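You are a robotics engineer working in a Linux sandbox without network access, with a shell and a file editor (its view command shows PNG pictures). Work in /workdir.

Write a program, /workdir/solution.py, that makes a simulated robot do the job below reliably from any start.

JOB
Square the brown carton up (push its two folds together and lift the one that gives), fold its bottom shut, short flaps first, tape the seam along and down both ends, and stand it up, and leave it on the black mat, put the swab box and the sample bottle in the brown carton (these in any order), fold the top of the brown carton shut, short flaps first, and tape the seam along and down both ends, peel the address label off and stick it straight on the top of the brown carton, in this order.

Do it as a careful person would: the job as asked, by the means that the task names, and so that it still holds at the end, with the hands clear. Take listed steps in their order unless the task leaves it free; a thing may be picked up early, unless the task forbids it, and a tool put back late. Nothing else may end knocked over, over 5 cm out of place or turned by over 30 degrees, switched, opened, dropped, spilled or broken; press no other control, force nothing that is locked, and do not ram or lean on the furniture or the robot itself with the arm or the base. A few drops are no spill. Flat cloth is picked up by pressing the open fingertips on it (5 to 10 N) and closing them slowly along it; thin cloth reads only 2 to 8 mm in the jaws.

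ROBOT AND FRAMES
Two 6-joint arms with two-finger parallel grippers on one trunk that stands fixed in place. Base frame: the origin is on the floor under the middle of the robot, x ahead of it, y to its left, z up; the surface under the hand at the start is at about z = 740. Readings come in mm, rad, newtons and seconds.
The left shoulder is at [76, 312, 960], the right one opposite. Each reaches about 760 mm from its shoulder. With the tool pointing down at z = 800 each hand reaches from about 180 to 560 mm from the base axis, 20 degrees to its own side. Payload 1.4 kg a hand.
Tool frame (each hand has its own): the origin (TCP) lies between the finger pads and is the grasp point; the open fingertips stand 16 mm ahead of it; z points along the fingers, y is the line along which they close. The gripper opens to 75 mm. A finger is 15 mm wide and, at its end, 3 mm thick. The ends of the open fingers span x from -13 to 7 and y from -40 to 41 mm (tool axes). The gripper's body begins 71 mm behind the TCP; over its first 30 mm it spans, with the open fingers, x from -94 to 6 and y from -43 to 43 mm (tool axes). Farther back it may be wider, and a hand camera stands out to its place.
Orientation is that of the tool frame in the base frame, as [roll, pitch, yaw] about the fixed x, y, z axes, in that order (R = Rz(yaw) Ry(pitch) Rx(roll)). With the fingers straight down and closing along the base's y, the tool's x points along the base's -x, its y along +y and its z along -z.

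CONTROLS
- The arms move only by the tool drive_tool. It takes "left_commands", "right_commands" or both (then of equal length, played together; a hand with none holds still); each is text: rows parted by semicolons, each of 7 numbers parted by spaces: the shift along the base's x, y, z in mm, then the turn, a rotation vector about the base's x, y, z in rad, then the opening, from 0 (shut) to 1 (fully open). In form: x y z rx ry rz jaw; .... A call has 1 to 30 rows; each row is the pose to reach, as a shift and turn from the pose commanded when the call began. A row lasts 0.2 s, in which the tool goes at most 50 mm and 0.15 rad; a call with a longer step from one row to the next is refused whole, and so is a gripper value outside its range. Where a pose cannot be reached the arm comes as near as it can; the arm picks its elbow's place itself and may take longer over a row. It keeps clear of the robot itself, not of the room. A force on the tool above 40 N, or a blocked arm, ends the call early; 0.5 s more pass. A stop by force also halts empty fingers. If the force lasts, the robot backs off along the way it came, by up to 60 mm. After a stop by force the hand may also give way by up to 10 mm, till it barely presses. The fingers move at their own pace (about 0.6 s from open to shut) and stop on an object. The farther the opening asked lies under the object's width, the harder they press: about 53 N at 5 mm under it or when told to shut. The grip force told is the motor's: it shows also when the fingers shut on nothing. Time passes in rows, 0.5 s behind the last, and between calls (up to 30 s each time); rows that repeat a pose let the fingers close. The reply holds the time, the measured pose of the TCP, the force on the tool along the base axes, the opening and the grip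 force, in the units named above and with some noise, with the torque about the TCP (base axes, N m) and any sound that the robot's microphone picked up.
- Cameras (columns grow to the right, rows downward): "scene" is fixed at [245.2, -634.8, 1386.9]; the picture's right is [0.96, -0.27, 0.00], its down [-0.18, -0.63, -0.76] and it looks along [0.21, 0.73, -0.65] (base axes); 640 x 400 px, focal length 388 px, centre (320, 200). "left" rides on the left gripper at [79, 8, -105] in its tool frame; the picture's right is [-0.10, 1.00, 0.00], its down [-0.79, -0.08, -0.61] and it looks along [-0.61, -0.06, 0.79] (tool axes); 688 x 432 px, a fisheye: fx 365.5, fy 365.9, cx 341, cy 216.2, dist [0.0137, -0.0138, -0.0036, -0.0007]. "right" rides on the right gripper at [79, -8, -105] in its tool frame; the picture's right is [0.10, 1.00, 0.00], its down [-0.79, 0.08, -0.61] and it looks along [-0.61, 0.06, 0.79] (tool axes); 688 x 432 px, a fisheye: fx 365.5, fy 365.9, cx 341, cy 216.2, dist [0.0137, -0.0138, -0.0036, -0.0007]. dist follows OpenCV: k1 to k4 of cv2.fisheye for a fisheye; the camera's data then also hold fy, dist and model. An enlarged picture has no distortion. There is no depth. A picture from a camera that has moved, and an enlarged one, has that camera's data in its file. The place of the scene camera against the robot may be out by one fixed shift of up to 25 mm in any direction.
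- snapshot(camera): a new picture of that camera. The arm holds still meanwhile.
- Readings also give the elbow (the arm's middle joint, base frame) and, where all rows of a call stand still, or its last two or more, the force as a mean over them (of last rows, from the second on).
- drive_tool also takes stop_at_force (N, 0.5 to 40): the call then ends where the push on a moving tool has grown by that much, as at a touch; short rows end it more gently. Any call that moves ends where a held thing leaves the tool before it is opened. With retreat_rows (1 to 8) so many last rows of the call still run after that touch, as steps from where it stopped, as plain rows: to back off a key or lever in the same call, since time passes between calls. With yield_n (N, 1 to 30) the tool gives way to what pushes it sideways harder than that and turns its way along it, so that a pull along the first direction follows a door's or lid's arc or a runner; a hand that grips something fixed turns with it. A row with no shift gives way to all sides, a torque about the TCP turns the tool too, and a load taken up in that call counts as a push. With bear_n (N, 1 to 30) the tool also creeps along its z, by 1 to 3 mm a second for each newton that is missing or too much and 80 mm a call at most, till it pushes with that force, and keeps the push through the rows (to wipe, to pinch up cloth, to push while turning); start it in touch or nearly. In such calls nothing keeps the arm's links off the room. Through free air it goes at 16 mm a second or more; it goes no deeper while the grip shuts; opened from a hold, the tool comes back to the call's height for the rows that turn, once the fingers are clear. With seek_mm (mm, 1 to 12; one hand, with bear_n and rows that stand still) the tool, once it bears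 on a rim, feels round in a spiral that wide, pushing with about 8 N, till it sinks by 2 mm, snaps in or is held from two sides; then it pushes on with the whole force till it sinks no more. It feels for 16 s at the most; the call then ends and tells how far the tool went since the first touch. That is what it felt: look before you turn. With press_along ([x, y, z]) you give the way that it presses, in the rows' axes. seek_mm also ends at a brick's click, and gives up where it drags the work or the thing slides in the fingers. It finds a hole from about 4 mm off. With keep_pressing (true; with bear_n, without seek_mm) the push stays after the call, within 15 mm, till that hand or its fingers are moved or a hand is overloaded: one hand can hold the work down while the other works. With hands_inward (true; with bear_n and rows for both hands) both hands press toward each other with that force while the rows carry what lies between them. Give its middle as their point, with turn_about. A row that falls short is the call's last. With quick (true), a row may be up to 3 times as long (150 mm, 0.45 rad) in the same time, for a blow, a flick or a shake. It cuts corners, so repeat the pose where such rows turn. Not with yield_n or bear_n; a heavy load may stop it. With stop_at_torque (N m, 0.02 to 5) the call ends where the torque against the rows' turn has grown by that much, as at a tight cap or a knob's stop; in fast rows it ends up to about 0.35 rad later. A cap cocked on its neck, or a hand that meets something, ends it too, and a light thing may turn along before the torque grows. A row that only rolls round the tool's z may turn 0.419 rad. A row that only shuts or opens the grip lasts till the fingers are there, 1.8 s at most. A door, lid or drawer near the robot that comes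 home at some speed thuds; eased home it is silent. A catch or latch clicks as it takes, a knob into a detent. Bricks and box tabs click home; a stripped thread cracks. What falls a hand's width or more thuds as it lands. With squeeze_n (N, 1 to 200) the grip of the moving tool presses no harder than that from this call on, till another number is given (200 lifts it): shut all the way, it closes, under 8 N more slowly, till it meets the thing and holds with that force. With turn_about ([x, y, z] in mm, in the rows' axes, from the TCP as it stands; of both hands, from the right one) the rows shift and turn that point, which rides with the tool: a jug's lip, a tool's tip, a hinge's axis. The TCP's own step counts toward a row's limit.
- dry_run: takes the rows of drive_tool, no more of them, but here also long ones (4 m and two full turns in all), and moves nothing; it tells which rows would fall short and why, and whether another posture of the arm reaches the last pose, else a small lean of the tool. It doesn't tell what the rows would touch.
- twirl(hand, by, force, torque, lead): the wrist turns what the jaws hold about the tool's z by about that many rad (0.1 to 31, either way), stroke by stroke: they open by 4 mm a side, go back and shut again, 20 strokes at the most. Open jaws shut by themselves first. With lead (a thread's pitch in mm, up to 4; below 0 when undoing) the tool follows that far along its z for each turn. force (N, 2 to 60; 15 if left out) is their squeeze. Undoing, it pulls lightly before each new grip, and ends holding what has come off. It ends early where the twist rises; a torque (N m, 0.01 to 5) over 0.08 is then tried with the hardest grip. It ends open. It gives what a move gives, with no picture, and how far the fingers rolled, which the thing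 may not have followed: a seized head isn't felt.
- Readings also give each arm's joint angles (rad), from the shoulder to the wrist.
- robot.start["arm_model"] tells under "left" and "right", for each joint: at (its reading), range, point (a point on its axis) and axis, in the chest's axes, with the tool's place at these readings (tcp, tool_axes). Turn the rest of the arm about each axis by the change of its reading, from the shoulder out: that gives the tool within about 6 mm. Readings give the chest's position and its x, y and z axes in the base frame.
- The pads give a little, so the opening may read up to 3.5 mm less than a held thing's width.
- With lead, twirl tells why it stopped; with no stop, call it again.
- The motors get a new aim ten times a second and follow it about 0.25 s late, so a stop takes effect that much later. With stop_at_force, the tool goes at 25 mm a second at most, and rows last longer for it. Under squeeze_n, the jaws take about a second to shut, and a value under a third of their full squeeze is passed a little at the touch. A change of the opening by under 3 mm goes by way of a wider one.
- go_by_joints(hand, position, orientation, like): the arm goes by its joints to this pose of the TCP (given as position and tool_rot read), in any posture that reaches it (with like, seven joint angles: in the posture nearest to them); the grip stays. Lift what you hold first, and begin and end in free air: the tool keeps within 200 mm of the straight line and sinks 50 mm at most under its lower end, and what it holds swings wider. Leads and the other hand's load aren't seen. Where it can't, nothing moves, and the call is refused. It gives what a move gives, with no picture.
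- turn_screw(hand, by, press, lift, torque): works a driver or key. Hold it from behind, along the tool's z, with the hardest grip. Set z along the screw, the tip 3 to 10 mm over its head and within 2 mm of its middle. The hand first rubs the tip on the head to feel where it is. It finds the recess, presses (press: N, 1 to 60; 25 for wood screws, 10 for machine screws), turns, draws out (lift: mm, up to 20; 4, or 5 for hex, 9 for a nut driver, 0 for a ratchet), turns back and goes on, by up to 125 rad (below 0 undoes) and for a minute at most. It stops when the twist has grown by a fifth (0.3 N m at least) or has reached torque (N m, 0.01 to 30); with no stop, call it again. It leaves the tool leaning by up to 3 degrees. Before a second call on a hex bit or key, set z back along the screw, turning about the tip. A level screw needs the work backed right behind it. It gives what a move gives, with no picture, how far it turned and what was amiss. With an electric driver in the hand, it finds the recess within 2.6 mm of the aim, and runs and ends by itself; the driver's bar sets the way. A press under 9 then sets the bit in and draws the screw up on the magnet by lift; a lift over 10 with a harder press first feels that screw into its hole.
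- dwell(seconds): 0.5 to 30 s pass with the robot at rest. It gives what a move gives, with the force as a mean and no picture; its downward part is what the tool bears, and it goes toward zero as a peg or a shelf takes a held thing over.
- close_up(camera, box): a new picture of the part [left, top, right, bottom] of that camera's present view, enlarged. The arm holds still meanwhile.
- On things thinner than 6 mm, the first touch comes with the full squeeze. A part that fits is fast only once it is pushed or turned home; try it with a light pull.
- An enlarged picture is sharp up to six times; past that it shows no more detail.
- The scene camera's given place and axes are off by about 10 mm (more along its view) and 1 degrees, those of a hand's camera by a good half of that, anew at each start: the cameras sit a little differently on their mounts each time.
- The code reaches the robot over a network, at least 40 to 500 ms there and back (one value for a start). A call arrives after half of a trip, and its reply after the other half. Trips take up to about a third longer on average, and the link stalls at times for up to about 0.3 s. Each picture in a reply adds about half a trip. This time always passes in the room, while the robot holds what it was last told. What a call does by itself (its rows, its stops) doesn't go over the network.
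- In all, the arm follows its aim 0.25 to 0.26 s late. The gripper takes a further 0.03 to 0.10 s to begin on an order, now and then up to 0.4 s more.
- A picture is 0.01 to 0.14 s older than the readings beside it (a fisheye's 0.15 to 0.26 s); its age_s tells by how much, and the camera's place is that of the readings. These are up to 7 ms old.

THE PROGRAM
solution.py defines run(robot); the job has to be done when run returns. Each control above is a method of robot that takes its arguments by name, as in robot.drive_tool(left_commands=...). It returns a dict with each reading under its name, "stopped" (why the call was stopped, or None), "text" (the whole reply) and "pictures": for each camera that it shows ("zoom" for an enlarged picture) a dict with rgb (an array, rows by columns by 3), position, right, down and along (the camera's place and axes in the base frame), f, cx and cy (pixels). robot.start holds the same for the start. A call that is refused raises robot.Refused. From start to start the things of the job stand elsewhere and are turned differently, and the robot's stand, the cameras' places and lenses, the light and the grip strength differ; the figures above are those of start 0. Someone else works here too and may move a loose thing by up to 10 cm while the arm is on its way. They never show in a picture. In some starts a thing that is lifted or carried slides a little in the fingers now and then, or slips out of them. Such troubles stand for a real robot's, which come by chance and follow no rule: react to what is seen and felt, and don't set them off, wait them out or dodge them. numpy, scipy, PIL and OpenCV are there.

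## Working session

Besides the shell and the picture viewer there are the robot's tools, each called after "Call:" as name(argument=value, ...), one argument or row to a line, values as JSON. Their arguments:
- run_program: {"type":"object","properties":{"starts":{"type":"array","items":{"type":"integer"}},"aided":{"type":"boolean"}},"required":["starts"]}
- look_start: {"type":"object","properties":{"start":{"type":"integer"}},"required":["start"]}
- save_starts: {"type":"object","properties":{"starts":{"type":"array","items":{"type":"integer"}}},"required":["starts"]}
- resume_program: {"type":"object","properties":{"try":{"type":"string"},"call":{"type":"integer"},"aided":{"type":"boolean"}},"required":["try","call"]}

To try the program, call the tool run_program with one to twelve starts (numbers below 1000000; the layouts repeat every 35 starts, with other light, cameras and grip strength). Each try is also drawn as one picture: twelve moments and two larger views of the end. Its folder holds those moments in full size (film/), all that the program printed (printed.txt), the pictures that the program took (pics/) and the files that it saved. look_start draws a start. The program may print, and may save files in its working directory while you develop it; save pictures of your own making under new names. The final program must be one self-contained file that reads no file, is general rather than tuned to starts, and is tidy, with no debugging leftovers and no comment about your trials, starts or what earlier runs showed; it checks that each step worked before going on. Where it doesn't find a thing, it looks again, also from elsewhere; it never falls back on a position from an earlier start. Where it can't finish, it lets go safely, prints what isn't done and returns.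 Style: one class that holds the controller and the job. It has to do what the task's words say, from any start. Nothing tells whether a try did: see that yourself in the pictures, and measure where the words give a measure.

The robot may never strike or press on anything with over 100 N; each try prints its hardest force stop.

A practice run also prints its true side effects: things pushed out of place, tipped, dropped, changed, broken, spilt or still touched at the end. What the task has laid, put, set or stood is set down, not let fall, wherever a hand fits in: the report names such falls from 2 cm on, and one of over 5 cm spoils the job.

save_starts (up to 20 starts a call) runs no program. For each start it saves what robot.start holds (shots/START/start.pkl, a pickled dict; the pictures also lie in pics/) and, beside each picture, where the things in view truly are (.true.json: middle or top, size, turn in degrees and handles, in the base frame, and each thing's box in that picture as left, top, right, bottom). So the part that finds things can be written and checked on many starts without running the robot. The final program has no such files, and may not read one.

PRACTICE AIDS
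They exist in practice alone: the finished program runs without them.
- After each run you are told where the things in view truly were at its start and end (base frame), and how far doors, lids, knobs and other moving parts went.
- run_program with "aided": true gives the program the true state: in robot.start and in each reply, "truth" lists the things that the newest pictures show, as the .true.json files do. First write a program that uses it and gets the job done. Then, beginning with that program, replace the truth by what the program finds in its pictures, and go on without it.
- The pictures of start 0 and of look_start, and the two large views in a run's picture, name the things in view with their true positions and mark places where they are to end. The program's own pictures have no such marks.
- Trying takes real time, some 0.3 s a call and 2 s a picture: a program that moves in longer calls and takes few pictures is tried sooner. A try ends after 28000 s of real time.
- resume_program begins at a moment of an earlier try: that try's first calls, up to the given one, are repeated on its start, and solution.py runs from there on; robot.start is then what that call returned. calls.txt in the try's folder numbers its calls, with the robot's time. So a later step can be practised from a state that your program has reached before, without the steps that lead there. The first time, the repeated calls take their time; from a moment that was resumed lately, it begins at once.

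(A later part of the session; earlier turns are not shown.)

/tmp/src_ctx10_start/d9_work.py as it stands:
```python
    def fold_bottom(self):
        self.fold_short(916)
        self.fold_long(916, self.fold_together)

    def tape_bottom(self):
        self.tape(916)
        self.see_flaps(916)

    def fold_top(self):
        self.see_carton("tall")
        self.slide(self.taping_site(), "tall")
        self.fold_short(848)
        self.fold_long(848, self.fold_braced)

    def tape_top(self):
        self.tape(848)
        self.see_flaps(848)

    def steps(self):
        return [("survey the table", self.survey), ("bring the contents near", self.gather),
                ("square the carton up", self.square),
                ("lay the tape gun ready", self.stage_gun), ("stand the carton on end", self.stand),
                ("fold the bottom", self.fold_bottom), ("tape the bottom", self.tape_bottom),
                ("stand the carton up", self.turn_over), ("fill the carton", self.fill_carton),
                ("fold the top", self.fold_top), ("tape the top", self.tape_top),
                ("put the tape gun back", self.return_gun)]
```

```bash
cd /workdir; sed -n 183,222p src/c_core.py; cat src/d0_survey.py src/d1_square.py
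```

```text
        gap = box_gap(centres[..., :-2, :], radii[:-2], [PLATFORM, *self.obstacles(ignore)])
        bulky = radii > (9 if "fingers" in ignore else 0)
        gap = np.minimum(gap, (centres[..., 2] - radii)[..., bulky].min(-1) - MAT_TOP)
        if "arm" not in ignore:
            others, sizes = self.balls(OTHER[hand])
            apart = (cdist(centres.reshape(-1, 3), others) - sizes).min(1).reshape(centres.shape[:-1]) - radii
            gap = np.minimum(gap, apart.min(-1) - 12)
        return gap

    def route(self, hand, goal, jaw, hints, wide):
        """Postures that lead to the goal, so wide of everything, by a lazy search of a random road map."""
        arm = self.arms[hand]
        ends = np.array([arm.goal, goal])
        pose = self.pose(hand, ends)
        clear = [inverse(arm.side, arm.fix, pose.p + way * far, pose.R)
                 for way in (Z, -pose.R[..., 2], unit(Z - pose.R[..., 2])) for far in (30, 70, 120, 180)]
        between = np.linspace(*ends, 110) + self.rng.normal(size=(110, 6)) * (25, 0, 0, 0, 20, 15)
        between[:, 1:4] = self.rng.uniform((-50, 35, -25), (45, 125, 84), (110, 3))
        near = np.linspace(*ends, 70) + self.rng.normal(size=(70, 6)) * 13 - (0, 10, 5, 0, 0, 0)
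        nodes = np.vstack([q[slack > 3] for q, slack in clear] + [between, near, *hints])
        nodes = nodes.clip(LOWEST + (4, 4, 4, 4, 12, 4), HIGHEST - (4, 4, 4, 4, 12, 4))
        nodes = np.vstack([ends, nodes[self.room(hand, nodes, jaw) > wide / 2]])
        start_gaps = self.room(hand, ends, jaw)
        cost = cdist(nodes * SWEEP, nodes * SWEEP) + 60
        checked = set()
        for _ in range(500):
            distance, before = dijkstra(cost, indices=1, return_predecessors=True)
            if distance[0] > 1e5:
                break
            path = [0]
            while path[-1] != 1:
                path.append(before[path[-1]])
            for i, j in zip(path, path[1:]):
                if (i, j) not in checked:
                    q = np.linspace(nodes[i], nodes[j], int(cost[i, j] / 22))
                    needed = np.minimum(wide, (start_gaps - 2 + wide / 150 * cdist(q * SWEEP, ends * SWEEP)).min(1))
                    if (self.room(hand, q, jaw) < needed).any():
                        cost[i, j] = cost[j, i] = np.inf
                        break
                    checked.add((i, j))
    # ------------------------------------------------------------------------- the survey

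    def furnish(self, margin=0):
        """Places the furniture round the mat."""
        for name, corners in FURNITURE.items():
            middle, half, axes = solid(self.places["mat"], corners)
            self.solids[name] = [(middle, half + (margin, margin, 0), axes)]

    def survey(self):
        """Calibrates both arms on the flat carton and the mat."""
        for arm in self.arms.values():
            arm.fix, arm.apexes = NO_FIX, None
        self.solids = {}
        for heading in (0, 25, -25, None):
            view = self.snap("right")
            flat = self.fit([view], SHAPES["flat"], (420, -50, 0), (250, 250, 90))[0]
            right, seen = fill([view], SHAPES["flat"], flat)
            if right > 0.75 and seen > 0.3:
                break
            if heading is None:
                raise RuntimeError("the flat carton is not in sight")
            self.travel("right", aim((280, -200 + 4 * heading, 990), rz(heading) @ ry(-12) @ DOWN, 1), hold=1)
        self.places["mat"], self.places["flat"], self.sightings = flat * (1, 1, 0), flat, []
        self.furnish(70)
        self.solids["things"] = [solid(flat * (1, 1, 0), block(600, 900, TABLE, 830))]
        views = []
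        for hand in ("right", "left"):
            self.park(OTHER[hand])
            for count in range(9):
                view = self.peer(hand, at(self.places["flat"], 750 * Z), (330, 450), (45, 88), novelty=25)
                self.place_on_flat(view)
                views.append(view)
                if count >= 3:
                    self.find_apexes(hand, [view for view in views if view.hand == hand])
                if self.register(view, ["flat"], (14, 7, 4), (12, 3)):
                    self.places["flat"] = self.calibrate(self.places["flat"])
                if self.arms[hand].apexes is not None:
                    break
        for view in views:
            view.eye = self.eye(view.hand, view.q)
        self.places["mat"] = self.find_mat(views, self.places["flat"] * (1, 1, 0))
        for _ in range(2):
            self.sightings = []
            placed = [view for view in views if self.register(view, ["mat", "flat"], (12, 6, 3), (6, 1.5))]
            if len(placed) < 5:
                raise RuntimeError("the mat's edges are not clear in the pictures")
            self.places["flat"] = self.sighted_flat = self.calibrate(self.places["flat"])
            for view in views:
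                view.eye = self.eye(view.hand, view.q)
        self.furnish()
        self.places["flat"] = self.right_way_round(views, self.places["flat"])
        for hand, side in SIDES.items():
            views.append(self.look(hand, at(self.places["mat"], (40, 270 * side, 770))))
        for name, (_, middle, spread) in HAUNTS.items():
            self.note(name, self.fit(views, SHAPES[name], self.places["mat"] + middle, spread, 4000)[0])
        del self.solids["things"]
        self.note("carton", self.places["flat"], SHAPES["flat"][0][1])
        self.places["carton"] = at(self.places["flat"], 70 * Y) + self.places["flat"] * Z
        self.views = views  # dev

    def find_mat(self, views, near):
        """The place where most of the mat's rim shows a step from dark to pale."""
        points, normals = RIMS["mat"][:2]
        darks = [evidence(view, "dark") for view in views]

        def score(places):
            sides = [at(places[:, None], points + off * normals) for off in (-7, 7)]
            total = 0
            for view, dark in zip(views, darks):
                inner, outer = (sample(dark, project(view.eye, side).clip(-1, WIDTH)) for side in sides)
                total = total + np.minimum(inner, -outer).clip(0).sum(1)
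            return total

        return climb(score, near, (130, 130, 3), self.rng, 2500)[0]

    @staticmethod
    def right_way_round(views, flat):
        """Of the flat carton's two headings, the one that has the slots between its upper flaps at its left."""
        def slots(place):
            lines = grid(np.arange(22, 39, 2), np.r_[-112:-59:4, 60:113:4], [751])[:, (1, 0, 2)].reshape(9, -1, 3)
            depth = 0
            for view in views:
                pixels = project(view.eye, at(place, lines)).clip(-1, WIDTH)
                clear = sample(view.hidden.astype(np.float32), pixels).max(0) == 0
                light = sample(view.tones[2].astype(np.float32), pixels)[:, clear].sum(1)
                depth += np.median(light) - light.min()
            return depth

        return max((vec(*flat[:2], wrap(flat[2] + turn)) for turn in (0, 180)), key=slots)

    def place_on_flat(self, view):
        """Turns a picture's camera pose until the flat carton's silhouette fits."""
        local = (at(self.places["flat"], SHAPES["flat"][0][1]) - view.eye[0]) @ view.eye[1]
        toward = unit(local.mean(0))

        def score(changes):
            moved = (local - changes[:, None, 3:] * toward) @ spin(changes[:, :3])
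            return cover(view, "brown", project((ZERO, np.eye(3)), moved[:, None]))

        change = climb(score, np.zeros(4), (10, 10, 10, 30), self.rng)[0]
        view.sums.clear()
        view.eye = view.eye[0] + view.eye[1] @ toward * change[3], view.eye[1] @ spin(change[:3])

    # ------------------------------------------------------------------------- squaring

    def clear_of_things(self, place, points):
        """The gap between points of the carton at these places and the other things."""
        return box_gap(at(place[..., None, :], points), 0, self.obstacles(["carton"]))

    def views_of(self, place, height, inwards=((-180, 180),) * 2):
        """A picture of the carton from each hand."""
        return [self.look(hand, at(place, height * Z), distance=(350, 450), steep=(30, 62), inward=inward)
                for hand, inward in zip(SIDES, inwards)]

    def see_tube(self, near, *shapes):
        """Finds the untaped carton; gives its place, the angle by which it is open, and which shape it has."""
        views = self.views_of(near, 790 if not shapes else 840)
        fits = {shape: climb(lambda x: match(views, [("brown", shape(x[:, 3:].clip(0, 135)), 1)], x[:, :3]),
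                             np.r_[near, 65], (100, 100, 30, 68), self.rng, 3000, 13)
                for shape in shapes or [lying_tube]}
        shape = max(fits, key=lambda shape: fits[shape][1])
        place, angle = fits[shape][0][:3], fits[shape][0][3].clip(0, 135)
        self.note("carton", place, shape(angle))
        self.trace(shape.__name__, views, [("brown", shape(angle), 1)], place, angle)
        return place, angle, shape

    def squaring_leeway(self, x, y, yaw, along, pitch, left_lean, right_lean):
        place = vec(x, y, yaw)

        def tip(side, y, z, lean):
            return on(place, vec(along, y, z), leaning(side, pitch, lean), 0)

        ways = {"left": [tip(1, END + 16, 745, left_lean)],
                "right": [tip(-1, -258, 745, right_lean), tip(-1, -58, 872, 10)]}
        for hand, side in SIDES.items():
            ways[hand].append(pinch(place, side, vec(-38, 0, 790), 25, 20))
        walls = np.vstack([grid(np.linspace(-120, 120, 7), [y], [z]) for y, z in ((-243, 748), (END, 748), (130, 815))])
        on_table = x - (self.places["mat"][0] - 95)
        return np.minimum(self.leeway(ways, ["carton"]), np.minimum(self.clear_of_things(place, walls), on_table + 25))

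    def squaring_hands(self, place):
        """Where along the folds the tips push, the hands' pitch and leans, and the leeway that this leaves."""
        return self.choose(lambda *hands: self.squaring_leeway(*(place + 0 * hands[0][:, None]).T, *hands),
                           *SQUARING_HANDS, 14)

    def align_flat(self, place):
        """Drags the flat carton until it can be opened where it lies; gives its place."""
        mat = self.places["mat"]
        bounds = (*place[:2], 0), (mat[0] - 70, mat[1] - 60, -13), (mat[0] + 90, mat[1] + 170, 13)
        for drags in range(12):
            site, best = self.choose(self.squaring_leeway, *np.hstack([bounds, SQUARING_HANDS]), 20)
            leeway = self.squaring_hands(place)[1]
            self.trace("site", site, best, place, leeway)
            if abs(place[2]) < 20 and leeway > min(10, best - 3) - drags:
                return place
            place = self.see_tube(self.drag(place, site[:3]))[0]
        raise RuntimeError("the flat carton does not come to a place where it can be opened")

    def drag(self, place, site):
        """Slides the flat carton toward a site under both hands' fingertips; gives where it should then be."""
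        start, site = (at(spot, (0, -70, 0)) + spot * Z for spot in (place, site))
        outline = np.vstack([rim(*FLAT_SIZE, 748)[0][::5], SHAPES["flat"][0][1][:4]])
        tight = max(0, 15 - self.clear_of_things(start, outline))

        def tips(side, goal, pitch, lean, share, z=753, force=0):
            line = (start + share * (goal - start)) * (1, 1, 0) + (share - 0.5) * (goal - start) * Z
            return aim(at(line, (0, 90 * side, z)), leaning(side, pitch, lean), 0, -force * Z)

        def leeway(x, y, yaw, pitch, lean):
            goal = vec(x, y, yaw)
            ways = both(lambda side: [tips(side, goal, pitch, lean, share) for share in (0, 1)])
            gaps = [self.clear_of_things(start + share * (goal - start), outline) + tight * (1 - share)
                    for share in (0.25, 0.5, 0.75, 1)]
            return np.minimum(self.leeway(ways, ["carton"]), np.min(gaps, 0))

        low, high = start - (120, 120, 45), start + (120, 120, 45)
        *goal, pitch, lean = self.choose(leeway, (*site.clip(low, high), 10, 12), (*low, 5, 10), (*high, 45, 45), 12)[0]
        goal = np.array(goal)
        self.trace("drag", start, goal, pitch, lean)
        self.bring(**both(lambda side: tips(side, goal, pitch, lean, 0, 790)))
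        self.move(10, 1, **both(lambda side: [tips(side, goal, pitch, lean, 0, force=force) for force in (0, 5)]))
        self.move(10, 2, **both(lambda side: [tips(side, goal, pitch, lean, share, force=5)
                                              for share in (0.25, 0.5, 0.75, 1, 1.1)]))
        self.move(15, **both(lambda side: tips(side, goal, pitch, lean, 1.1, 790)))
        return at(goal, (0, 70, 0)) + goal * Z

    def square(self):
        """Opens the flat carton and bends its walls past square, so that they spring back to square."""
        place, angle, _ = self.see_tube(self.places["carton"])
        for higher in (0, -1.5, 1.5, 0, -2.5):
            if angle > 78:
                return
            if angle < 25:
                place = self.align_flat(place)
            self.open_tube(place, angle if angle > 12 else 0, higher)
            place, angle, _ = self.see_tube(place)
        if angle <= 78:
            raise RuntimeError("the carton does not stay open")

    def open_tube(self, place, angle, higher):
        """Pushes the two folds together, lifts the one that gives, then squeezes on until the walls are past square.

        The flat carton gives only where the edges of both fingertips bear on the creases, between the two boards.
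        """
        along, pitch, *leans = self.squaring_hands(place)[0]
        levels = np.array([745.0, 745.0])

        def squeeze(angle, push, tilt=0, rise=0, off=0, down=0):
            """Both folds, the carton being open by that angle and tilted up at its left."""
            slope = angle - tilt
            left = vec(along, -96 + 200 * cos(tilt) + off - rise ** 2 / 400, levels[0] + 200 * sin(tilt) + rise)
            right = vec(along, -104 - 140 * cos(slope) - off, levels[1] + 140 * sin(slope) - angle / 20)
            force = push * unit(right - left)
            return {"left": on(place, left, leaning(1, pitch, leans[0]), 0, force - down * Z),
                    "right": on(place, right, leaning(-1, pitch, max(10, leans[1] - angle / 4)), 0, -force - down * Z)}

        def arc(*angles):
            return [squeeze(angle, np.interp(angle, (30, 50, 70, 90), (13, 8.5, 6.5, 5))) for angle in angles]

        def play(*stages, hold=1):
            """Gives the distance between the fingertips."""
            self.move(8, hold, **{hand: [stage[hand] for stage in stages] for hand in SIDES})
            return norm(self.where("left") - self.where("right"))

        def amiss(span, angle):
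            """By how much the fingertips are farther apart than the folds should be."""
            return span - shut + 340 - np.hypot(200 + 140 * cos(angle), 140 * sin(angle))

        beside, shut = squeeze(angle, 0, off=12), 337
        self.bring(**{hand: shifted(target, 45 * Z) for hand, target in beside.items()})
        self.reach(**{hand: shifted(target, 10 * Z) for hand, target in beside.items()})
        if angle == 0:
            play(squeeze(0, 0, off=12, down=8), hold=2)
            tips = np.array([self.where(hand) for hand in SIDES])
            steps = (MAT_TOP - TABLE) * (np.abs(tips[:, 1] - self.places["mat"][1]) > MAT_SIZE[1] / 2 - 3)
            rises = np.array([3.8, 8 + higher]) - 5 * sin(np.array(leans)) - 6 * sin(pitch)
            levels = np.minimum(tips[:, 2] + steps, 744.5) + np.maximum(rises, 1.2)
            self.trace("floor", along, pitch, leans, steps, list(levels * 10))
            for off in (12, 12, 7, 2, -3):
                play(squeeze(0, 0, off=off))
                self.trace("near", off)
                levels += [1.2 * (norm(self.lag(hand)) > 7) for hand in SIDES]
                for hand in SIDES:
                    self.trim(hand, touching=rz(place[2]) @ Y, gain=0.7)
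            shut = play(squeeze(0, 5), squeeze(0, 12))
            self.trace("touch", shut)
            play(squeeze(0, 12, rise=20), squeeze(0, 25, rise=28), squeeze(0, 26, rise=40), hold=3)
            self.trace("lift")
            span = play(squeeze(0, 17, rise=50), squeeze(10, 16, rise=25), squeeze(20, 15), *arc(35), hold=2)
            self.trace("rock", span, amiss(span, 35))
            if not -14 < amiss(span, 35) < 8:
                play(squeeze(20, 8), squeeze(8, 6), squeeze(0, 3), squeeze(0, 0, off=15))
                return
        else:
            play(beside, squeeze(angle, 5))
        for step in range(max(50, int(angle) // 20 * 20 + 30), 111, 20):
            span = play(*arc(step - 10, step))
            self.trace("arc", step, amiss(span, step))
            if step < 60 and amiss(span, step) < -18:
                play(squeeze(step, 0, off=20))
                return
        play(squeeze(122, 6, 8), squeeze(134, 6, 16), hold=35)
        self.trace("over")
        play(squeeze(122, 3, 8), squeeze(110, 2), squeeze(98, 1), squeeze(86, 0), squeeze(84, 0, off=12))
        self.trace("off")
```

```bash
cd /workdir; cat src/d2_pick.py src/d3_carry.py src/d9_work.py
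```

```text
    # ------------------------------------------------------------------------- picking and placing

    def locate(self, hand, name):
        """Finds a thing anew in the hand's view, or else from elsewhere; tells whether the hand is still over it."""
        before, view = self.places[name], self.snap(hand)
        turn, shape = HAUNTS[name][2][2], SHAPES[name]
        for count, spread in enumerate((130, 150, 300, 450)):
            for far in (25, spread):
                place = self.fit([view], shape, before, (far, far, turn if far == spread else turn / 8), 2000, 0.001)[0]
                right, seen = fill([view], shape[:2], place)
                self.trace("locate " + name, [view], name, place, place - before, right, seen)
                if right > (0.68 if far < spread else 0.58) and seen > 0.3:
                    self.note(name, place)
                    return count == 0 and (np.abs(place - before) < (20, 20, 12)).all()
            view = self.look(hand, at(before, 770 * Z), novelty=25)
        raise RuntimeError("the %s is not in sight" % name)

    def find(self, hand, name):
        """Looks for a thing if it has slipped out of the hand."""
        if name not in self.solids:
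            self.peer(hand, at(self.places[name], 770 * Z))
            self.locate(hand, name)

    def pick(self, hand, name, plan):
        """Picks a thing up; the plan gives the TCP and the tool's axes in the thing's frame."""
        narrow, squeeze, (least, most) = GRIPS[name]
        self.park(OTHER[hand])
        self.find(hand, name)
        for _ in range(6):
            point, R = plan()
            leeway = self.grasp_leeway(hand, name, self.places[name], point, R)
            opening = narrow + np.clip((leeway - 4) / 37.5, 0, 0.2)
            if leeway < -8:
                raise RuntimeError("there is no room to grip the %s" % name)

            def grasp(height):
                return over(on(self.places[name], point, R, opening, point=ZERO), SIDES[hand], height)

            self.travel(hand, grasp(100), hold=1)
            if not self.locate(hand, name):
                continue
            self.reach(within=3, **{hand: grasp(48)})
            if not self.locate(hand, name):
                continue
            self.reach(within=2.5, **{hand: grasp(36)})
            self.reach(9, 2.5, **{hand: grasp(0)})
            width = self.grip(hand, 0, squeeze)
            self.trace("grip " + name, width, leeway)
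            if least < width < most:
                self.take(hand, name, point, R)
                lifts = 33 * Z + np.vstack([ZERO, rz(np.arange(0, 360, 45)) @ (20 * X)])
                room = self.room(hand, self.joints(hand, shifted(grasp(0), lifts))[0])
                self.move(12, **{hand: shifted(grasp(0), lifts[np.minimum(room, 10).argmax()], 0)})
                return
            self.grip(hand, opening)
            self.move(**{hand: grasp(60)})
        raise RuntimeError("the %s cannot be gripped" % name)

    def take(self, hand, name, point, R):
        """From now on the thing counts as a part of the hand."""
        arm = self.arms[hand]
        arm.held, arm.cargo = (name, point, R), np.c_[(BALLS[name][:, :3] - point) @ R, BALLS[name][:, 3]]
        arm.weight, arm.balance = GUN_WEIGHT * (name == "gun"), (GUN_BALANCE - point) @ R
        self.solids.pop(name, None)
        self.homes.setdefault(name, self.places[name])

    def has_slid(self):
        """Whether the right camera shows that the gun's roll has shifted against the fingers."""
        arm, view = self.arms["right"], self.snap("right")
        _, point, R = arm.held
        eye, (kind, roll, _) = nudged(arm.mount, arm.fix[12:]), SHAPES["gun"][1]
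        shift = climb(lambda shifts: cover(view, kind, project(eye, (roll - point) @ R + shifts[:, None, None])),
                      ZERO, (30, 0, 40), self.rng)[0]
        view.eye = eye  # dev
        self.trace("held gun", [view], [(kind, (roll - point) @ R + shift, 1)], ZERO, shift)
        return norm(shift) > 13

    def lower(self, hand, target):
        """Lowers the held thing until it stands, which comes early if it has slid in the fingers."""
        for height in (36, 29, 22, 15, 9, 3, -2):
            self.move(6, 1, **{hand: shifted(target, height * Z)})
            lag = self.lag(hand, ZERO)[2]
            if lag < -8:
                self.trace("plan", "lower", height, lag)
                self.move(6, 1, **{hand: shifted(target, (height - lag - 4) * Z)})
                return

    def release(self, hand, jaw):
        arm = self.arms[hand]
        arm.held, arm.cargo, arm.weight = None, np.zeros((0, 4)), 0
        self.drive({hand: [self.order(hand, arm.goal)]}, {hand: [arm.jaw]}, 1)
        self.grip(hand, jaw)

    def put(self, hand, place):
        """Sets what the hand holds down on the table."""
        name, point, R = self.arms[hand].held
        target = on(place, point, R, point=ZERO)
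        hover = over(shifted(target, 35 * Z), SIDES[hand], 25)
        self.travel(hand, hover)
        self.reach(within=4, **{hand: hover})
        self.lower(hand, target)
        self.release(hand, GRIPS[name][0])
        self.move(20, **{hand: [shifted(target, 30 * Z), over(target, SIDES[hand], 70)]})
        self.note(name, place)
        self.trace("put " + name, place)

    def grasp_leeway(self, hand, name, place, point, R):
        grasp = on(place, point, R, GRIPS[name][0], point=ZERO)
        return self.leeway({hand: [grasp, shifted(grasp, 35 * Z), over(grasp, SIDES[hand], 100)]}, [name])

    def free_spot(self, name, place):
        """The gap that a thing at these places has to all else, and to the table's edges."""
        mat, balls = self.places["mat"], BALLS[name]
        gap = box_gap(at(place[..., None, :], balls[:, :3]), balls[:, 3], self.obstacles([name]))
        return np.minimum(gap, np.minimum(place[..., 0] - mat[0] + 125, mat[1] + 345 - place[..., 1]))

    def plan_stage(self, grips):
        """A spot near the gun's own where the right hand can take it in these ways, out of the carton's way."""
        mat, home = self.places["mat"], self.homes["gun"]
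        way = np.linspace(self.places["carton"], self.taping_site(), 3)
        self.solids["site"] = [solid(place, block(235, 2 * END, TABLE, 790)) for place in way]
        self.solids["site"].append(solid(way[-1], block(2 * SIDE, 2 * END, TABLE, 956)))

        def leeway(x, y, yaw):
            place = vec(x, y, yaw)
            return np.min([self.free_spot("gun", place)]
                          + [self.grasp_leeway("right", "gun", place, *grip) for grip in grips], 0)

        plans = [self.choose(leeway, (*home[:2], 60 * way), (mat[0] - 90, mat[1] - 480, 80 * way - 45),
                             (mat[0] + 190, mat[1] - 200, 80 * way + 45), 22) for way in (1, -1)]
        del self.solids["site"]
        self.trace("plan", *plans)
        return max(plans, key=lambda plan: min(plan[1], 20))[0]

    def butt_grip(self, *places):
        """The grip on the gun's butt, pitched as far as the arm needs where the gun lies and at these places."""
        def grip(pitch):
            return BY_THE_BUTT[0], leaning(-1, pitch, 0)

        def leeway(pitch):
            return np.min([self.grasp_leeway("right", "gun", place, *grip(pitch))
                           for place in (self.places["gun"], *places)], 0)

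        return grip(self.choose(leeway, [0], [-55], [55], 15)[0][0])

    def stage_gun(self):
        """Turns the gun round on the table, so that the hand can take it by the neck."""
        self.pick("right", "gun", self.butt_grip)
        self.stage = self.plan_stage([self.arms["right"].held[1:], BY_THE_NECK])
        self.put("right", self.stage)

    def take_gun(self, ready):
        """Brings the gun to that aim, held by its neck; if it slides on the way, it is laid down and gripped anew."""
        for _ in range(5):
            if self.grasp_leeway("right", "gun", self.places["gun"], *BY_THE_NECK) < -5:
                self.stage_gun()
            self.pick("right", "gun", lambda: BY_THE_NECK)
            self.travel("right", ready, hold=1)
            if not self.has_slid():
                return
            self.put("right", self.stage)
        raise RuntimeError("the tape gun keeps sliding in the fingers")

    def return_gun(self):
        self.pick("right", "gun", lambda: self.butt_grip(self.homes["gun"]))
        self.put("right", self.homes["gun"])
        self.locate("right", "gun")
        off = self.places["gun"] - self.homes["gun"]
        if norm(off[:2]) > 25 or abs(wrap(off[2])) > 15:
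            raise RuntimeError("the tape gun is not back in its place")

    # ------------------------------------------------------------------------- moving the carton

    def see_carton(self, *shapes, inwards=((50, 110),) * 2):
        """Finds the carton in a picture from each hand; tells which of these shapes it has."""
        near = self.places["carton"]
        self.views = self.views_of(near, shapes[0][..., 2].max() - 70, inwards)
        fits = [self.fit(self.views, [("brown", shape, 1)], near, (120, 120, 35)) for shape in shapes]
        best = int(np.argmax([score for _, score in fits]))
        self.note("carton", fits[best][0], shapes[best])
        self.trace("see", self.views, [("brown", part, 1) for part in shapes[best].reshape(-1, 8, 3)], fits[best][0], best,
                   [fit[1] / 100 for fit in fits], fill(self.views, [("brown", shapes[best], 1)], fits[best][0]))
        if fill(self.views, [("brown", shapes[best], 1)], fits[best][0])[0] < 0.6:
            raise RuntimeError("the carton is not where it was left")
        return best

    def see_flaps(self, top):
        """Finds the standing carton; tells which of its upper flaps (near, far, short ones) have been folded."""
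        states = ((0, 0, 0), (0, 0, 90), (52, 0, 90), (0, 52, 90), (52, 52, 90), (90, 90, 90))
        best = self.see_carton(*(flapped(top, (*state, state[2])) for state in states), inwards=((98, 135), (20, 80)))
        return [angle > 0 for angle in states[best]]

    def site_leeway(self, site):
        return self.clear_of_things(site, rim(2 * SIDE, 2 * END, 770)[0][::3])

    def taping_site(self):
        """The free place on the mat that suits the arms best for taping."""
        low, high = self.places["mat"][:2] - (60, 85), self.places["mat"][:2] + (66, 75)
        x, y = self.choose(lambda x, y: self.site_leeway(vec(x, y, 6)), np.clip((460, -75), low, high), low, high)[0]
        return vec(x, y, np.interp(x, (400, 460), (3, 8)) + np.interp(y, (-60, -35), (0, 3)))

    def carry(self, grip, site, lift, landing, stagger=0):
        """Pinches the end walls at the grip, lifts that point and brings it to its landing on the site.

        Off its centre of weight, the lifted carton swings round until the mat stops it.  An untaped one
        leans to the right: the right hand touches it first, and is staggered so as to press it toward square.
        """
        place = self.places["carton"]
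        start, end = at(place, grip * X + 7 * Y) + place * Z, at(site, landing * X) + site * Z
        low, rest = grip[2], landing[2]
        stages = ((0, low + 45, (16, 29), 0), (0, low, (11, 23), 0), (0, low, (11, 0), 0), (0, low, (0, 0), 0),
                  (0, low, (0, 0), 7), (0.3, (low + lift) / 2, (0, 0), 7), (0.8, lift, (0, 0), 7), (1, lift, (0, 0), 7),
                  (1, rest - 2, (0, 0), 7), (1, rest, (0, 0), 0), (1, rest, (20, 20), 0), (1, rest + 45, (26, 26), 0))

        def ways(first, last):
            return both(lambda side: [
                pinch(start + share * (end - start), side, z * Z - side * stagger * vec(share, 0, 1 - share) / 2,
                      first + share * (last - first), offs[side < 0], force) for share, z, offs, force in stages])

        pitches, leeway = self.choose(lambda *pitches: self.leeway(ways(*pitches), ["carton"]),
                                      (25, 10), (0, -10), (55, 50), 18)
        self.trace("plan", site, pitches, leeway)
        way = ways(*pitches)

        def play(speed, first, last):
            self.move(speed, 3, **{hand: way[hand][first:last] for hand in SIDES})
            self.trace("carry", last)
            return norm(self.where("left", CORNER) - self.where("right", CORNER)) - 2 * END

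        self.bring(**{hand: way[hand][0] for hand in SIDES})
        self.reach(within=3, **{hand: way[hand][1] for hand in SIDES})
        if abs(play(6, 2, 5)) < 15:
            play(10, 5, 8)
            play(7, 8, 9)
            play(9, 9, None)
            self.places["carton"] = site
        else:
            self.move(9, **{hand: way[hand][1::-1] for hand in SIDES})
        self.solids["carton"] = [solid(self.places["carton"], block(200, 2 * END, TABLE, rest + 90))]

    def stand(self):
        """Stands the lying tube on its top flaps, square and at the taping site."""
        site = self.taping_site()
        for _ in range(8):
            place, angle, shape = self.see_tube(self.places["carton"], lying_tube, standing_tube)
            if shape is standing_tube:
                if abs(angle - 90) < 8 and (np.abs(place - site) < (14, 14, 5)).all():
                    return
                self.true_up(place, angle, site)
            elif angle < 78:
                self.square()
            else:
                self.carry(vec(-38, 0, 790), site, 914, vec(-25.5, 0, 900.5), np.clip(50 - angle / 2, -4, 8))
        raise RuntimeError("the carton does not stand square")

    def true_up(self, place, angle, site):
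        """Takes the standing tube by its short flaps to the site, and there bends it a little past square."""
        past = np.clip(162 - 0.8 * angle, 75, 112)
        stages = ((place, angle, 1020, 0.8), (place, angle, 962, 0.8), (place, angle, 962, 0), (site, past, 964, 0),
                  (site, 90, 964, 0), (site, 90, 962, 0.5), (site, 90, 1015, 0.5))

        def ways(pitch):
            return both(lambda side: [on(spot, vec(0, 101.5 * side, z), rz(bend - 90) @ leaning(side, pitch, 0), jaw,
                                         point=ZERO) for spot, bend, z, jaw in stages])

        pitch, leeway = self.choose(lambda pitch: self.leeway(ways(pitch), ["carton"]), [15], [10], [50], 15)
        self.trace("plan", pitch, leeway)
        way = ways(pitch[0])
        self.bring(**{hand: way[hand][0] for hand in SIDES})
        for first, last, hold in ((1, 2, 1), (2, 3, 4), (3, 4, 15), (4, 6, 3), (6, 7, 0)):
            self.move(9, hold, **{hand: way[hand][first:last] for hand in SIDES})
            self.trace("true", last)
        self.note("carton", site, standing_tube(90))

    def slide(self, site, shape, near=(14, 14, 5)):
        """Slides the standing carton until it is so near to a site."""
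        for _ in range(4):
            if (np.abs(self.places["carton"] - site) < near).all():
                return
            self.carry(815 * Z, site, 815, 815 * Z)
            self.see_carton(shape)
        raise RuntimeError("the carton does not come to its place")

    def turn_over(self):
        """Turns the carton over toward the far side, in two quarters, and stands it where it is to be filled."""
        site = self.loading_site()
        for _ in range(8):
            if self.see_carton(TALL, LYING):
                self.carry(vec(-5, 0, 785), site, 851, vec(-30.5, 0, 834))
            elif self.tape_lengths(BOTTOM)[0] > 100:
                self.carry(vec(-48, 0, 843), (self.places["carton"] + site) / 2 + 10 * X, 906, vec(-14, 0, 863.5))
            else:
                return self.slide(site, TALL, (25, 25, 10))
        raise RuntimeError("the carton does not turn over")

    # ------------------------------------------------------------------------- the job

    def bring_to_taping_site(self):
        self.see_carton(TALL)
        self.slide(self.taping_site(), TALL)

    def settle_on_mat(self):
        """Slides the carton in if a corner stands over the mat's edge."""
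        place, mat = self.places["carton"], self.places["mat"]
        if (np.abs(at(place, SHUT) - mat * (1, 1, 0))[:, :2] > np.array(MAT_SIZE) / 2 - 1).any():
            self.slide(mat + (place - mat).clip((-45, -65, 0), (45, 65, 0)), SHUT, (12, 12, 6))

    def close(self, top):
        if self.taped != top:
            self.fold_long(top)
            self.tape(top)
        self.check_tape(top)

    def steps(self):
        return [("survey the table", self.survey),
                ("bring the contents near", lambda: self.fetch(*HANDLES)),
                ("square the carton up", self.square),
                ("lay the tape gun ready", self.stage_gun),
                ("stand the carton on end", self.stand),
                ("fold the short bottom flaps", lambda: self.fold_short(BOTTOM)),
                ("fold and tape the long bottom flaps", lambda: self.close(BOTTOM)),
                ("stand the carton up", self.turn_over),
                ("put the swab box in", lambda: self.stow("box")),
                ("put the sample bottle in", lambda: self.stow("bottle")),
                ("slide the carton back", self.bring_to_taping_site),
                ("fold the short top flaps", lambda: self.fold_short(TOP)),
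                ("fold and tape the long top flaps", lambda: self.close(TOP)),
                ("leave the carton on the mat", self.settle_on_mat),
                ("stick the label on", self.label),
                ("put the tape gun back", self.return_gun)]

    def withdraw(self, hand):
        """Stops pressing, frees fingers that are shut on the carton and lifts the hand out of the things."""
        arm, pose = self.arms[hand], self.pose(hand)
        arm.goal, arm.force, arm.bias = arm.q, ZERO, np.zeros(6)
        if arm.held and arm.width < GRIPS[arm.held[0]][2][0] - 4:
            name, point, R = arm.held
            axes = pose.R @ R.T
            self.places[name] = vec(*(pose.p - axes @ (point * (1, 1, 0)))[:2], atan(axes[1, 0], axes[0, 0]))
            self.release(hand, 0)
        elif not len(arm.cargo) and arm.jaw == 0 and arm.width > 2:
            self.release(hand, min(1, arm.width / 75 + 0.2))
        lifts = aim(pose.p + np.arange(0, 180, 15)[:, None] * Z, pose.R, point=ZERO)
        q, slack = self.joints(hand, lifts)
        enough = (self.room(hand, q, ignore=["arm"]) > 12) | np.r_[slack[1:] < 0, True]
        self.move(10, **{hand: aim(lifts.p[enough.argmax()], pose.R, point=ZERO)})

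    def put_away(self, hand):
        """Sets what the hand holds down where it came from, and parks the arm."""
        arm = self.arms[hand]
        if arm.held:
            self.put(hand, self.places[arm.held[0]])
        self.park(hand)
        self.rest(hand)

    def recover(self):
        """Brings both arms to rest, clear of everything."""
        if "mat" in self.places:
            for _ in range(3):
                if all([self.attempt(lambda: action(hand)) for action in (self.withdraw, self.put_away) for hand in SIDES]):
                    break
        if "gun" in self.homes and not self.arms["right"].held:
            self.attempt(lambda: self.find("right", "gun"))

    @staticmethod
    def attempt(action):
        try:
            action()
        except Exception as trouble:
            print("Trouble:", trouble)
            return False
        return True

    def give_up(self):
        """Leaves the label on its feeder and the gun in its place."""
        if len(self.arms["left"].cargo) and not self.arms["left"].held:
            self.travel("left", on(self.places["label"], vec(-50, -20, 880), leaning(1, 58, 0) @ rz(-90)))
            self.release("left", 0.5)
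        if "gun" in self.homes and abs(wrap(self.places["gun"][2] - self.homes["gun"][2])) > 15:
            self.return_gun()

    def persist(self, step):
        """Each step looks at how things stand, so one that fails can be begun again once the hands are free."""
        for _ in range(5):
            if self.attempt(step):
                return True
            self.recover()
            if any(arm.held for arm in self.arms.values()):
                break
        return False

    def work(self):
        steps = self.steps()
        for number, (_, step) in enumerate(steps):
            if not self.persist(step):
                self.attempt(self.give_up)
                print("Not done: " + "; ".join(name for name, _ in steps[number:]))
                break
        self.recover()
```

```bash
cd /workdir; cat src/d4_fold.py src/d5_tape.py
```

```text
    # ------------------------------------------------------------------------- folding

    def tip_on(self, flap, angle, force=0, off=0):
        """Shut fingertips on a flap that is bent in by that angle."""
        along, normal = Z * cos(angle) - flap.out * sin(angle), Z * sin(angle) + flap.out * cos(angle)
        spot = flap.hinge + np.interp(angle, (45, 90), (54, flap.lever)) * along + (4 + off) * normal
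        return on(self.places["carton"], spot, flap.axes(angle), 0, -force * normal)

    def over_flap(self, flap, angle=0):
        return shifted(self.tip_on(flap, angle, off=22), 45 * Z)

    def fold(self, goal, stride, most, **flaps):
        """Bends a flap inward under each hand's tips, in step; gives the angles that they came to."""
        place = self.places["carton"]

        def bent(hand):
            lever = (self.where(hand) - at(place, flaps[hand].hinge)) @ rz(place[2])
            return wrap(atan(-lever @ flaps[hand].out, lever[2]) - 86) + 90

        self.reach(within=3, **{hand: self.tip_on(flap, 0, off=18) for hand, flap in flaps.items()})
        angle, forces, history = 0, np.full(len(flaps), 2.0), []
        for _ in range(30):
            self.move(7, 1, **{hand: self.tip_on(flaps[hand], angle, force) for hand, force in zip(flaps, forces)})
            reached = np.array([bent(hand) for hand in flaps])
            self.trace("fold", angle, reached, forces)
            history.append(reached.min())
            stalled = len(history) > 4 and forces.max() >= most and history[-1] < history[-3] + 2
            if reached.min() > goal - 4 or stalled:
                break
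            forces = np.clip(forces + 0.15 * (angle - reached), 0, most)
            angle = min(goal, reached.min() + stride)
        self.call("dwell", seconds=7)
        return reached

    def lift_off(self, height, *hands):
        self.move(12, **{hand: aim(vec(*self.where(hand)[:2], height), self.pose(hand, self.arms[hand].goal).R)
                         for hand in hands})
        self.trace("off")

    def fold_short(self, top):
        """Bends the short flaps so far in that they spring back to level; the contents may stop the left one."""
        self.see_flaps(top)
        place = self.places["carton"]

        def flap(side, pitch):
            return SimpleNamespace(
                hinge=vec(1.4 * pitch - 45, 101.5 * side, top - 4.5), out=side * Y, lever=54,
                axes=lambda angle: leaning(side, pitch, np.interp(angle, (0, 90, 135, 165), (50, 25, 15, 5))))

        def leeway(pitch):
            return self.leeway(both(lambda side: [
                on(place, vec(-35, side * y, top + z), flap(side, pitch).axes(angle), 0)
                for angle, y, z in ((0, 127, 95), (90, 48, 0), (150, 72, -50), (150, 72, 80))]), ["carton"])

        pitch = self.choose(leeway, [8], [5], [22], 12)[0][0]
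        flaps = both(lambda side: flap(side, pitch))
        self.trace("plan", pitch, leeway(np.array([pitch])))
        self.bring(**{hand: self.over_flap(flaps[hand]) for hand in SIDES})
        reached = self.fold(154, 28, 6, **flaps)
        self.lift_off(top + 80, *SIDES)
        if (reached < (125, 143)).any():
            raise RuntimeError("the short flaps do not bend in")

    def long_flap(self, hand, top, ys, lever=54, others=(0, 0), beside=None):
        """The near flap for the left hand or the far one for the right, with the hand's best pose on it.

        The other flap goes through a range of angles meanwhile; beside is where the other hand will be.
        """
        place, side = self.places["carton"], SIDES[hand]
        walls = [solid(place, block(2 * SIDE, 2 * END, TABLE, top))]
        own, other = ([solid(place, block(BOARD + FLAP * sin(angle), 2 * END, top, top + FLAP * cos(angle),
                                          way * (FLAP * sin(angle) / 2 - 71.5))) for angle in angles]
                      for way, angles in ((side, [0]), (-side, np.linspace(*others, 4))))

        def flap(y, pitch, lean, roll):
            return SimpleNamespace(hinge=vec(-71.5 * side, y, top - 1.5), out=-side * X, lever=lever,
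                                   axes=lambda angle: leaning(side, pitch, lean) @ rz(roll))

        def leeway(*settings):
            over_it, upright = self.over_flap(flap(*settings)), self.tip_on(flap(*settings), 0)
            down = self.tip_on(flap(*settings), 90)
            gaps = [self.leeway({hand: [over_it, upright]}, ["carton"], work=walls + own + other[:1]),
                    self.leeway({hand: [down, shifted(down, 85 * Z)]}, ["carton"], work=walls + other)]
            return np.min(gaps + [self.apart({hand: down, OTHER[hand]: beside}) - 8] if beside else gaps, 0)

        liked = (40, 35, 0) if hand == "left" else (15, 42, 0)
        settings, gap = self.choose(leeway, (ys[-1], *liked), (ys[0], 5, 15, -90), (ys[-1], 60, 58, 90), 16)
        self.trace("plan", hand, settings, gap)
        return flap(*settings)

    def fold_together(self, top):
        """Folds both long flaps at once, so that the pushes on the empty carton cancel."""
        far = self.long_flap("right", top, [0], others=(90, 90))
        near = self.long_flap("left", top, [0], others=(90, 90), beside=self.tip_on(far, 90))
        self.bring(left=self.over_flap(near), right=self.over_flap(far))
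        self.fold(90, 14, 10, left=near, right=far)
        self.lift_off(top + 85, *SIDES)

    def fold_braced(self, top):
        """Folds the far flap while the left hand, astride the near one, backs the wall and holds a short flap down."""
        place = self.places["carton"]

        def brace(pitch, lean):
            R = leaning(1, pitch, lean) @ rz(90)
            return [on(place, vec(22.5 * cos(pitch) - SIDE - off, 72, top - 9 - 22.5 * sin(pitch)) - far * R[..., 2],
                       R, 0.6, point=CORNER) for far, off in ((90, 4), (30, 10), (0, 8), (0, 0))]

        way = brace(*self.choose(lambda *settings: self.leeway({"left": brace(*settings)}, ["carton"]),
                                 (16, 55), (5, 50), (22, 62), 12)[0])
        far = self.long_flap("right", top, (20, 55), beside=way[-1])
        self.bring(left=way[0], right=self.over_flap(far))
        self.reach(within=3, left=way[1])
        self.move(7, 1, left=way[2:])
        self.trace("brace", self.lag("left"))
        self.fold(90, 18, 9, right=far)
        self.move(12, left=way[2::-1], right=shifted(self.tip_on(far, 90), 85 * Z))

    def fold_held(self, top, hand):
        """Folds the hand's long flap while the other hand holds the carton down by the folded one."""
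        holder = OTHER[hand]
        folded = self.long_flap(holder, top, (-25, 25), 32, (0, 70))
        held = self.tip_on(folded, 90)
        flap = self.long_flap(hand, top, folded.hinge[1:2], others=(90, 90), beside=held)
        self.bring(**{holder: self.over_flap(folded, 45), hand: self.over_flap(flap)})
        self.reach(within=3, **{holder: self.tip_on(folded, 45, off=8)})
        self.move(7, 2, **{holder: [self.tip_on(folded, 65, 3), self.tip_on(folded, 90, 8),
                                    pressing(held, -3 * folded.out - 27 * Z)]})
        self.trace("held", self.lag(holder))
        self.fold(90, 18, 9, **{hand: flap})
        self.lift_off(top + 85, *SIDES)

    def fold_long(self, top):
        """Folds the long flaps down on the short ones; let go, they spring half open."""
        for _ in range(5):
            near, far, _ = self.see_flaps(top)
            if near and far:
                tolerance = (45, 45, 12) if self.taping_reach(top)[1] > 1 else (14, 14, 5)
                return self.slide(self.taping_site(), flapped(top, (52, 52, 90, 90)), tolerance)
            if near or far:
                self.fold_held(top, "right" if near else "left")
            elif top == BOTTOM:
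                self.fold_together(top)
            else:
                self.fold_braced(top)
        raise RuntimeError("the long flaps do not go down")

    # ------------------------------------------------------------------------- taping

    def roller(self, y, z, slant, force=ZERO):
        """The gun's roller over the carton's seam; at a slant of 90 the gun hangs straight down."""
        return on(self.places["carton"], vec(0, y, z), rx(90 - slant) @ leaning(-1, 90, 0), None, force, ROLLER)

    def roll(self, y, z, slant, press=ZERO, pull=ZERO, speed=7):
        """Moves the roller while it presses on the carton and pulls at the tape; gives what was heard."""
        heard = self.move(speed, 1, right=self.roller(y, z, slant, press + pull))
        self.trace("roll", y, z, slant, self.lag("right", ROLLER), np.degrees(self.pose("right").R[:, 2] @ rz(self.places["carton"][2]))[1:], heard)
        self.trim("right", ROLLER, rz(self.places["carton"][2]) @ unit(press), 0.6)
        return heard

    def hold_down(self, target, hints=()):
        """Presses the left hand's tips on the carton; gives the way by which it came."""
        way = self.travel("left", shifted(target, 65 * Z), hints=hints)
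        self.reach(within=3, left=shifted(target, 55 * Z))
        self.move(8, 2, left=[target, pressing(target, -22 * Z)])
        self.trace("hold", self.lag("left"))
        return way

    def tape_lengths(self, top):
        """How much tape the latest pictures show on both sides of the seam: along it, down the left and right ends."""
        place, across, down = self.places["carton"], (-7, 7), np.arange(top - 1, top - 44, -2)
        lengths = []
        for normal, points in ((Z, grid(across, np.arange(1 - END, END, 2), [top])), (Y, grid(across, [END], down)),
                               (-Y, grid(across, [-END], down))):
            spots = at(place, points).reshape(2, -1, 3)
            taped = np.zeros(spots.shape[:2], bool)
            for view in self.views:
                if unit(view.eye[0] - spots[0, 0]) @ rz(place[2]) @ normal > 0.2:
                    taped |= sample(evidence(view, "gaudy"), project(view.eye, spots).clip(-1, WIDTH)) > 0
            lengths.append(2 * int(taped.all(0).sum()))
        self.trace("plan", "tape", lengths)
        return np.array(lengths)

    def check_tape(self, top):
        """Glare or a slanting view may hide the tape, so an end that shows too little is looked at again."""
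        self.see_carton(block(2 * SIDE, 2 * END, MAT_TOP, top))
        for again in (True, True, False):
            short = self.tape_lengths(top) < (170, 30, 30)
            if not short.any():
                return
            for (hand, side), missing in zip(SIDES.items(), short[0] | short[1:]):
                if again and missing:
                    self.views.append(self.look(hand, at(self.places["carton"], (0, side * END, top - 20)), novelty=25,
                                                distance=(230, 380), steep=(30, 55), inward=(55, 115)))
        self.taped = None
        raise RuntimeError("the tape does not cover the seam and both ends")

    def taping_reach(self, top):
        """The gun's slant for the left end, and the least slack that the right arm has on its whole way."""
        slants = np.arange(170, 134, -5.0)
        slack = np.min([self.joints("right", self.roller(END + y, top + z, slants))[1]
                        for y, z in ((15, 12), (15, -70), (28, -45))], 0)
        ends = (-END - 45, top - 50, 62), (-END - 12, top - 56, 62), (END + 22, top + 18, 140), (END + 57, top + 60, 110)
        return (slants[np.argmax(np.minimum(slack, 7))],
                min(slack.max(), *(self.joints("right", self.roller(*end))[1] for end in ends)))

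    def tape(self, top):
        """Runs one strip up the right end, along the seam and down the left end, and cuts it."""
        self.take_gun(self.roller(-END - 45, top - 50, 62))
        hold = on(self.places["carton"], top * Z, rz(-90) @ leaning(1, 45, 0), 0.9)
        self.hold_down(hold)
        self.tape_up(top)
        self.move(12, left=[hold, shifted(hold, 30 * Z)])
        self.travel("left", vec(25, -15, 105, 78, 0, 0), 0)
        slant = self.taping_reach(top)[0]
        self.tape_along(top, slant)
        self.tape_down(top, slant)
        self.taped = top
        self.put("right", self.stage)

    def tape_up(self, top):
        """Sticks the tape to the right end, rolls up it, and lifts the roller over the edge onto the seam."""
        wall, level = -END - ROLLER_RADIUS, top + ROLLER_RADIUS
        for _ in range(2):
            self.roll(wall - 20, top - 56, 62, speed=15)
        for force in (5.5, 7, 8.5):
            self.roll(wall, top - 56, 62, force * Y, speed=5)
            if "rip" in self.roll(wall, top - 36, 62, force * Y, Z, 5):
                break
        else:
            raise RuntimeError("the tape does not stick")
        self.roll(wall, top - 13, 62, 5.5 * Y, 1.5 * Z, 5)
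        self.roll(wall - 2, top, 62, speed=5)
        self.roll(wall - 2, level + 10, 62)
        self.roll(14 - END, level + 10, 62)
        self.roll(16 - END, level, 62, -5 * Z, 0.5 * Y, 5)
        if "rip" not in self.roll(45 - END, level, 62, -7 * Z, 1.5 * Y):
            raise RuntimeError("the tape does not follow the roller")

    def tape_along(self, top, slant):
        """Rolls along the seam and past the far edge, and slants the gun for the way down."""
        level = top + ROLLER_RADIUS
        for y, now in zip(np.linspace(75 - END, END - 12, 5), (75, 90, 105, 120, 130)):
            heard = self.roll(y, level, now, -7 * Z, 1.5 * Y, 10)
        if "rip" not in heard:
            raise RuntimeError("the tape does not follow the roller")
        self.roll(END - 10, level + 5, 135)
        self.roll(END + 22, level + 5, 140)
        self.roll(END + 22, top - 10, slant)

    def tape_down(self, top, slant):
        """Rolls down the left end while the left arm reaches over the right one and holds the carton; then cuts."""
        place, wall = self.places["carton"], END + ROLLER_RADIUS

        def hold(x, y, heading, pitch, roll):
            return on(place, vec(x, y, top), rz(heading) @ leaning(1, pitch, 0) @ rz(roll), 0)

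        def leeway(*settings):
            return self.leeway({"left": [hold(*settings), shifted(hold(*settings), 65 * Z)]}, ["carton"], True)

        settings, gap = self.choose(leeway, (0, 0, -40, 35, 0), (-30, -60, -90, 10, -90), (30, 40, 10, 45, 90), 35)
        self.trace("plan", slant, settings, gap)
        arch = [(a, *rest, 0, 0) for a in (25, -15, -45) for rest in ((-25, 75, 45), (-5, 50, 45), (15, 40, 55))]
        way = self.hold_down(hold(*settings), arch)
        for depth in (13, 28, 45):
            self.roll(wall, top - depth, slant, -5.5 * Y, -2 * Z, 5)
        self.roll(wall + 14, top - 45, slant)
        self.move(12, left=[hold(*settings), shifted(hold(*settings), 65 * Z)])
        self.travel("left", way[0], hints=[*way, *arch])
        self.move(15, right=[self.roller(wall + 25, top - 40, 135), self.roller(wall + 45, top + 60, 110)])
```

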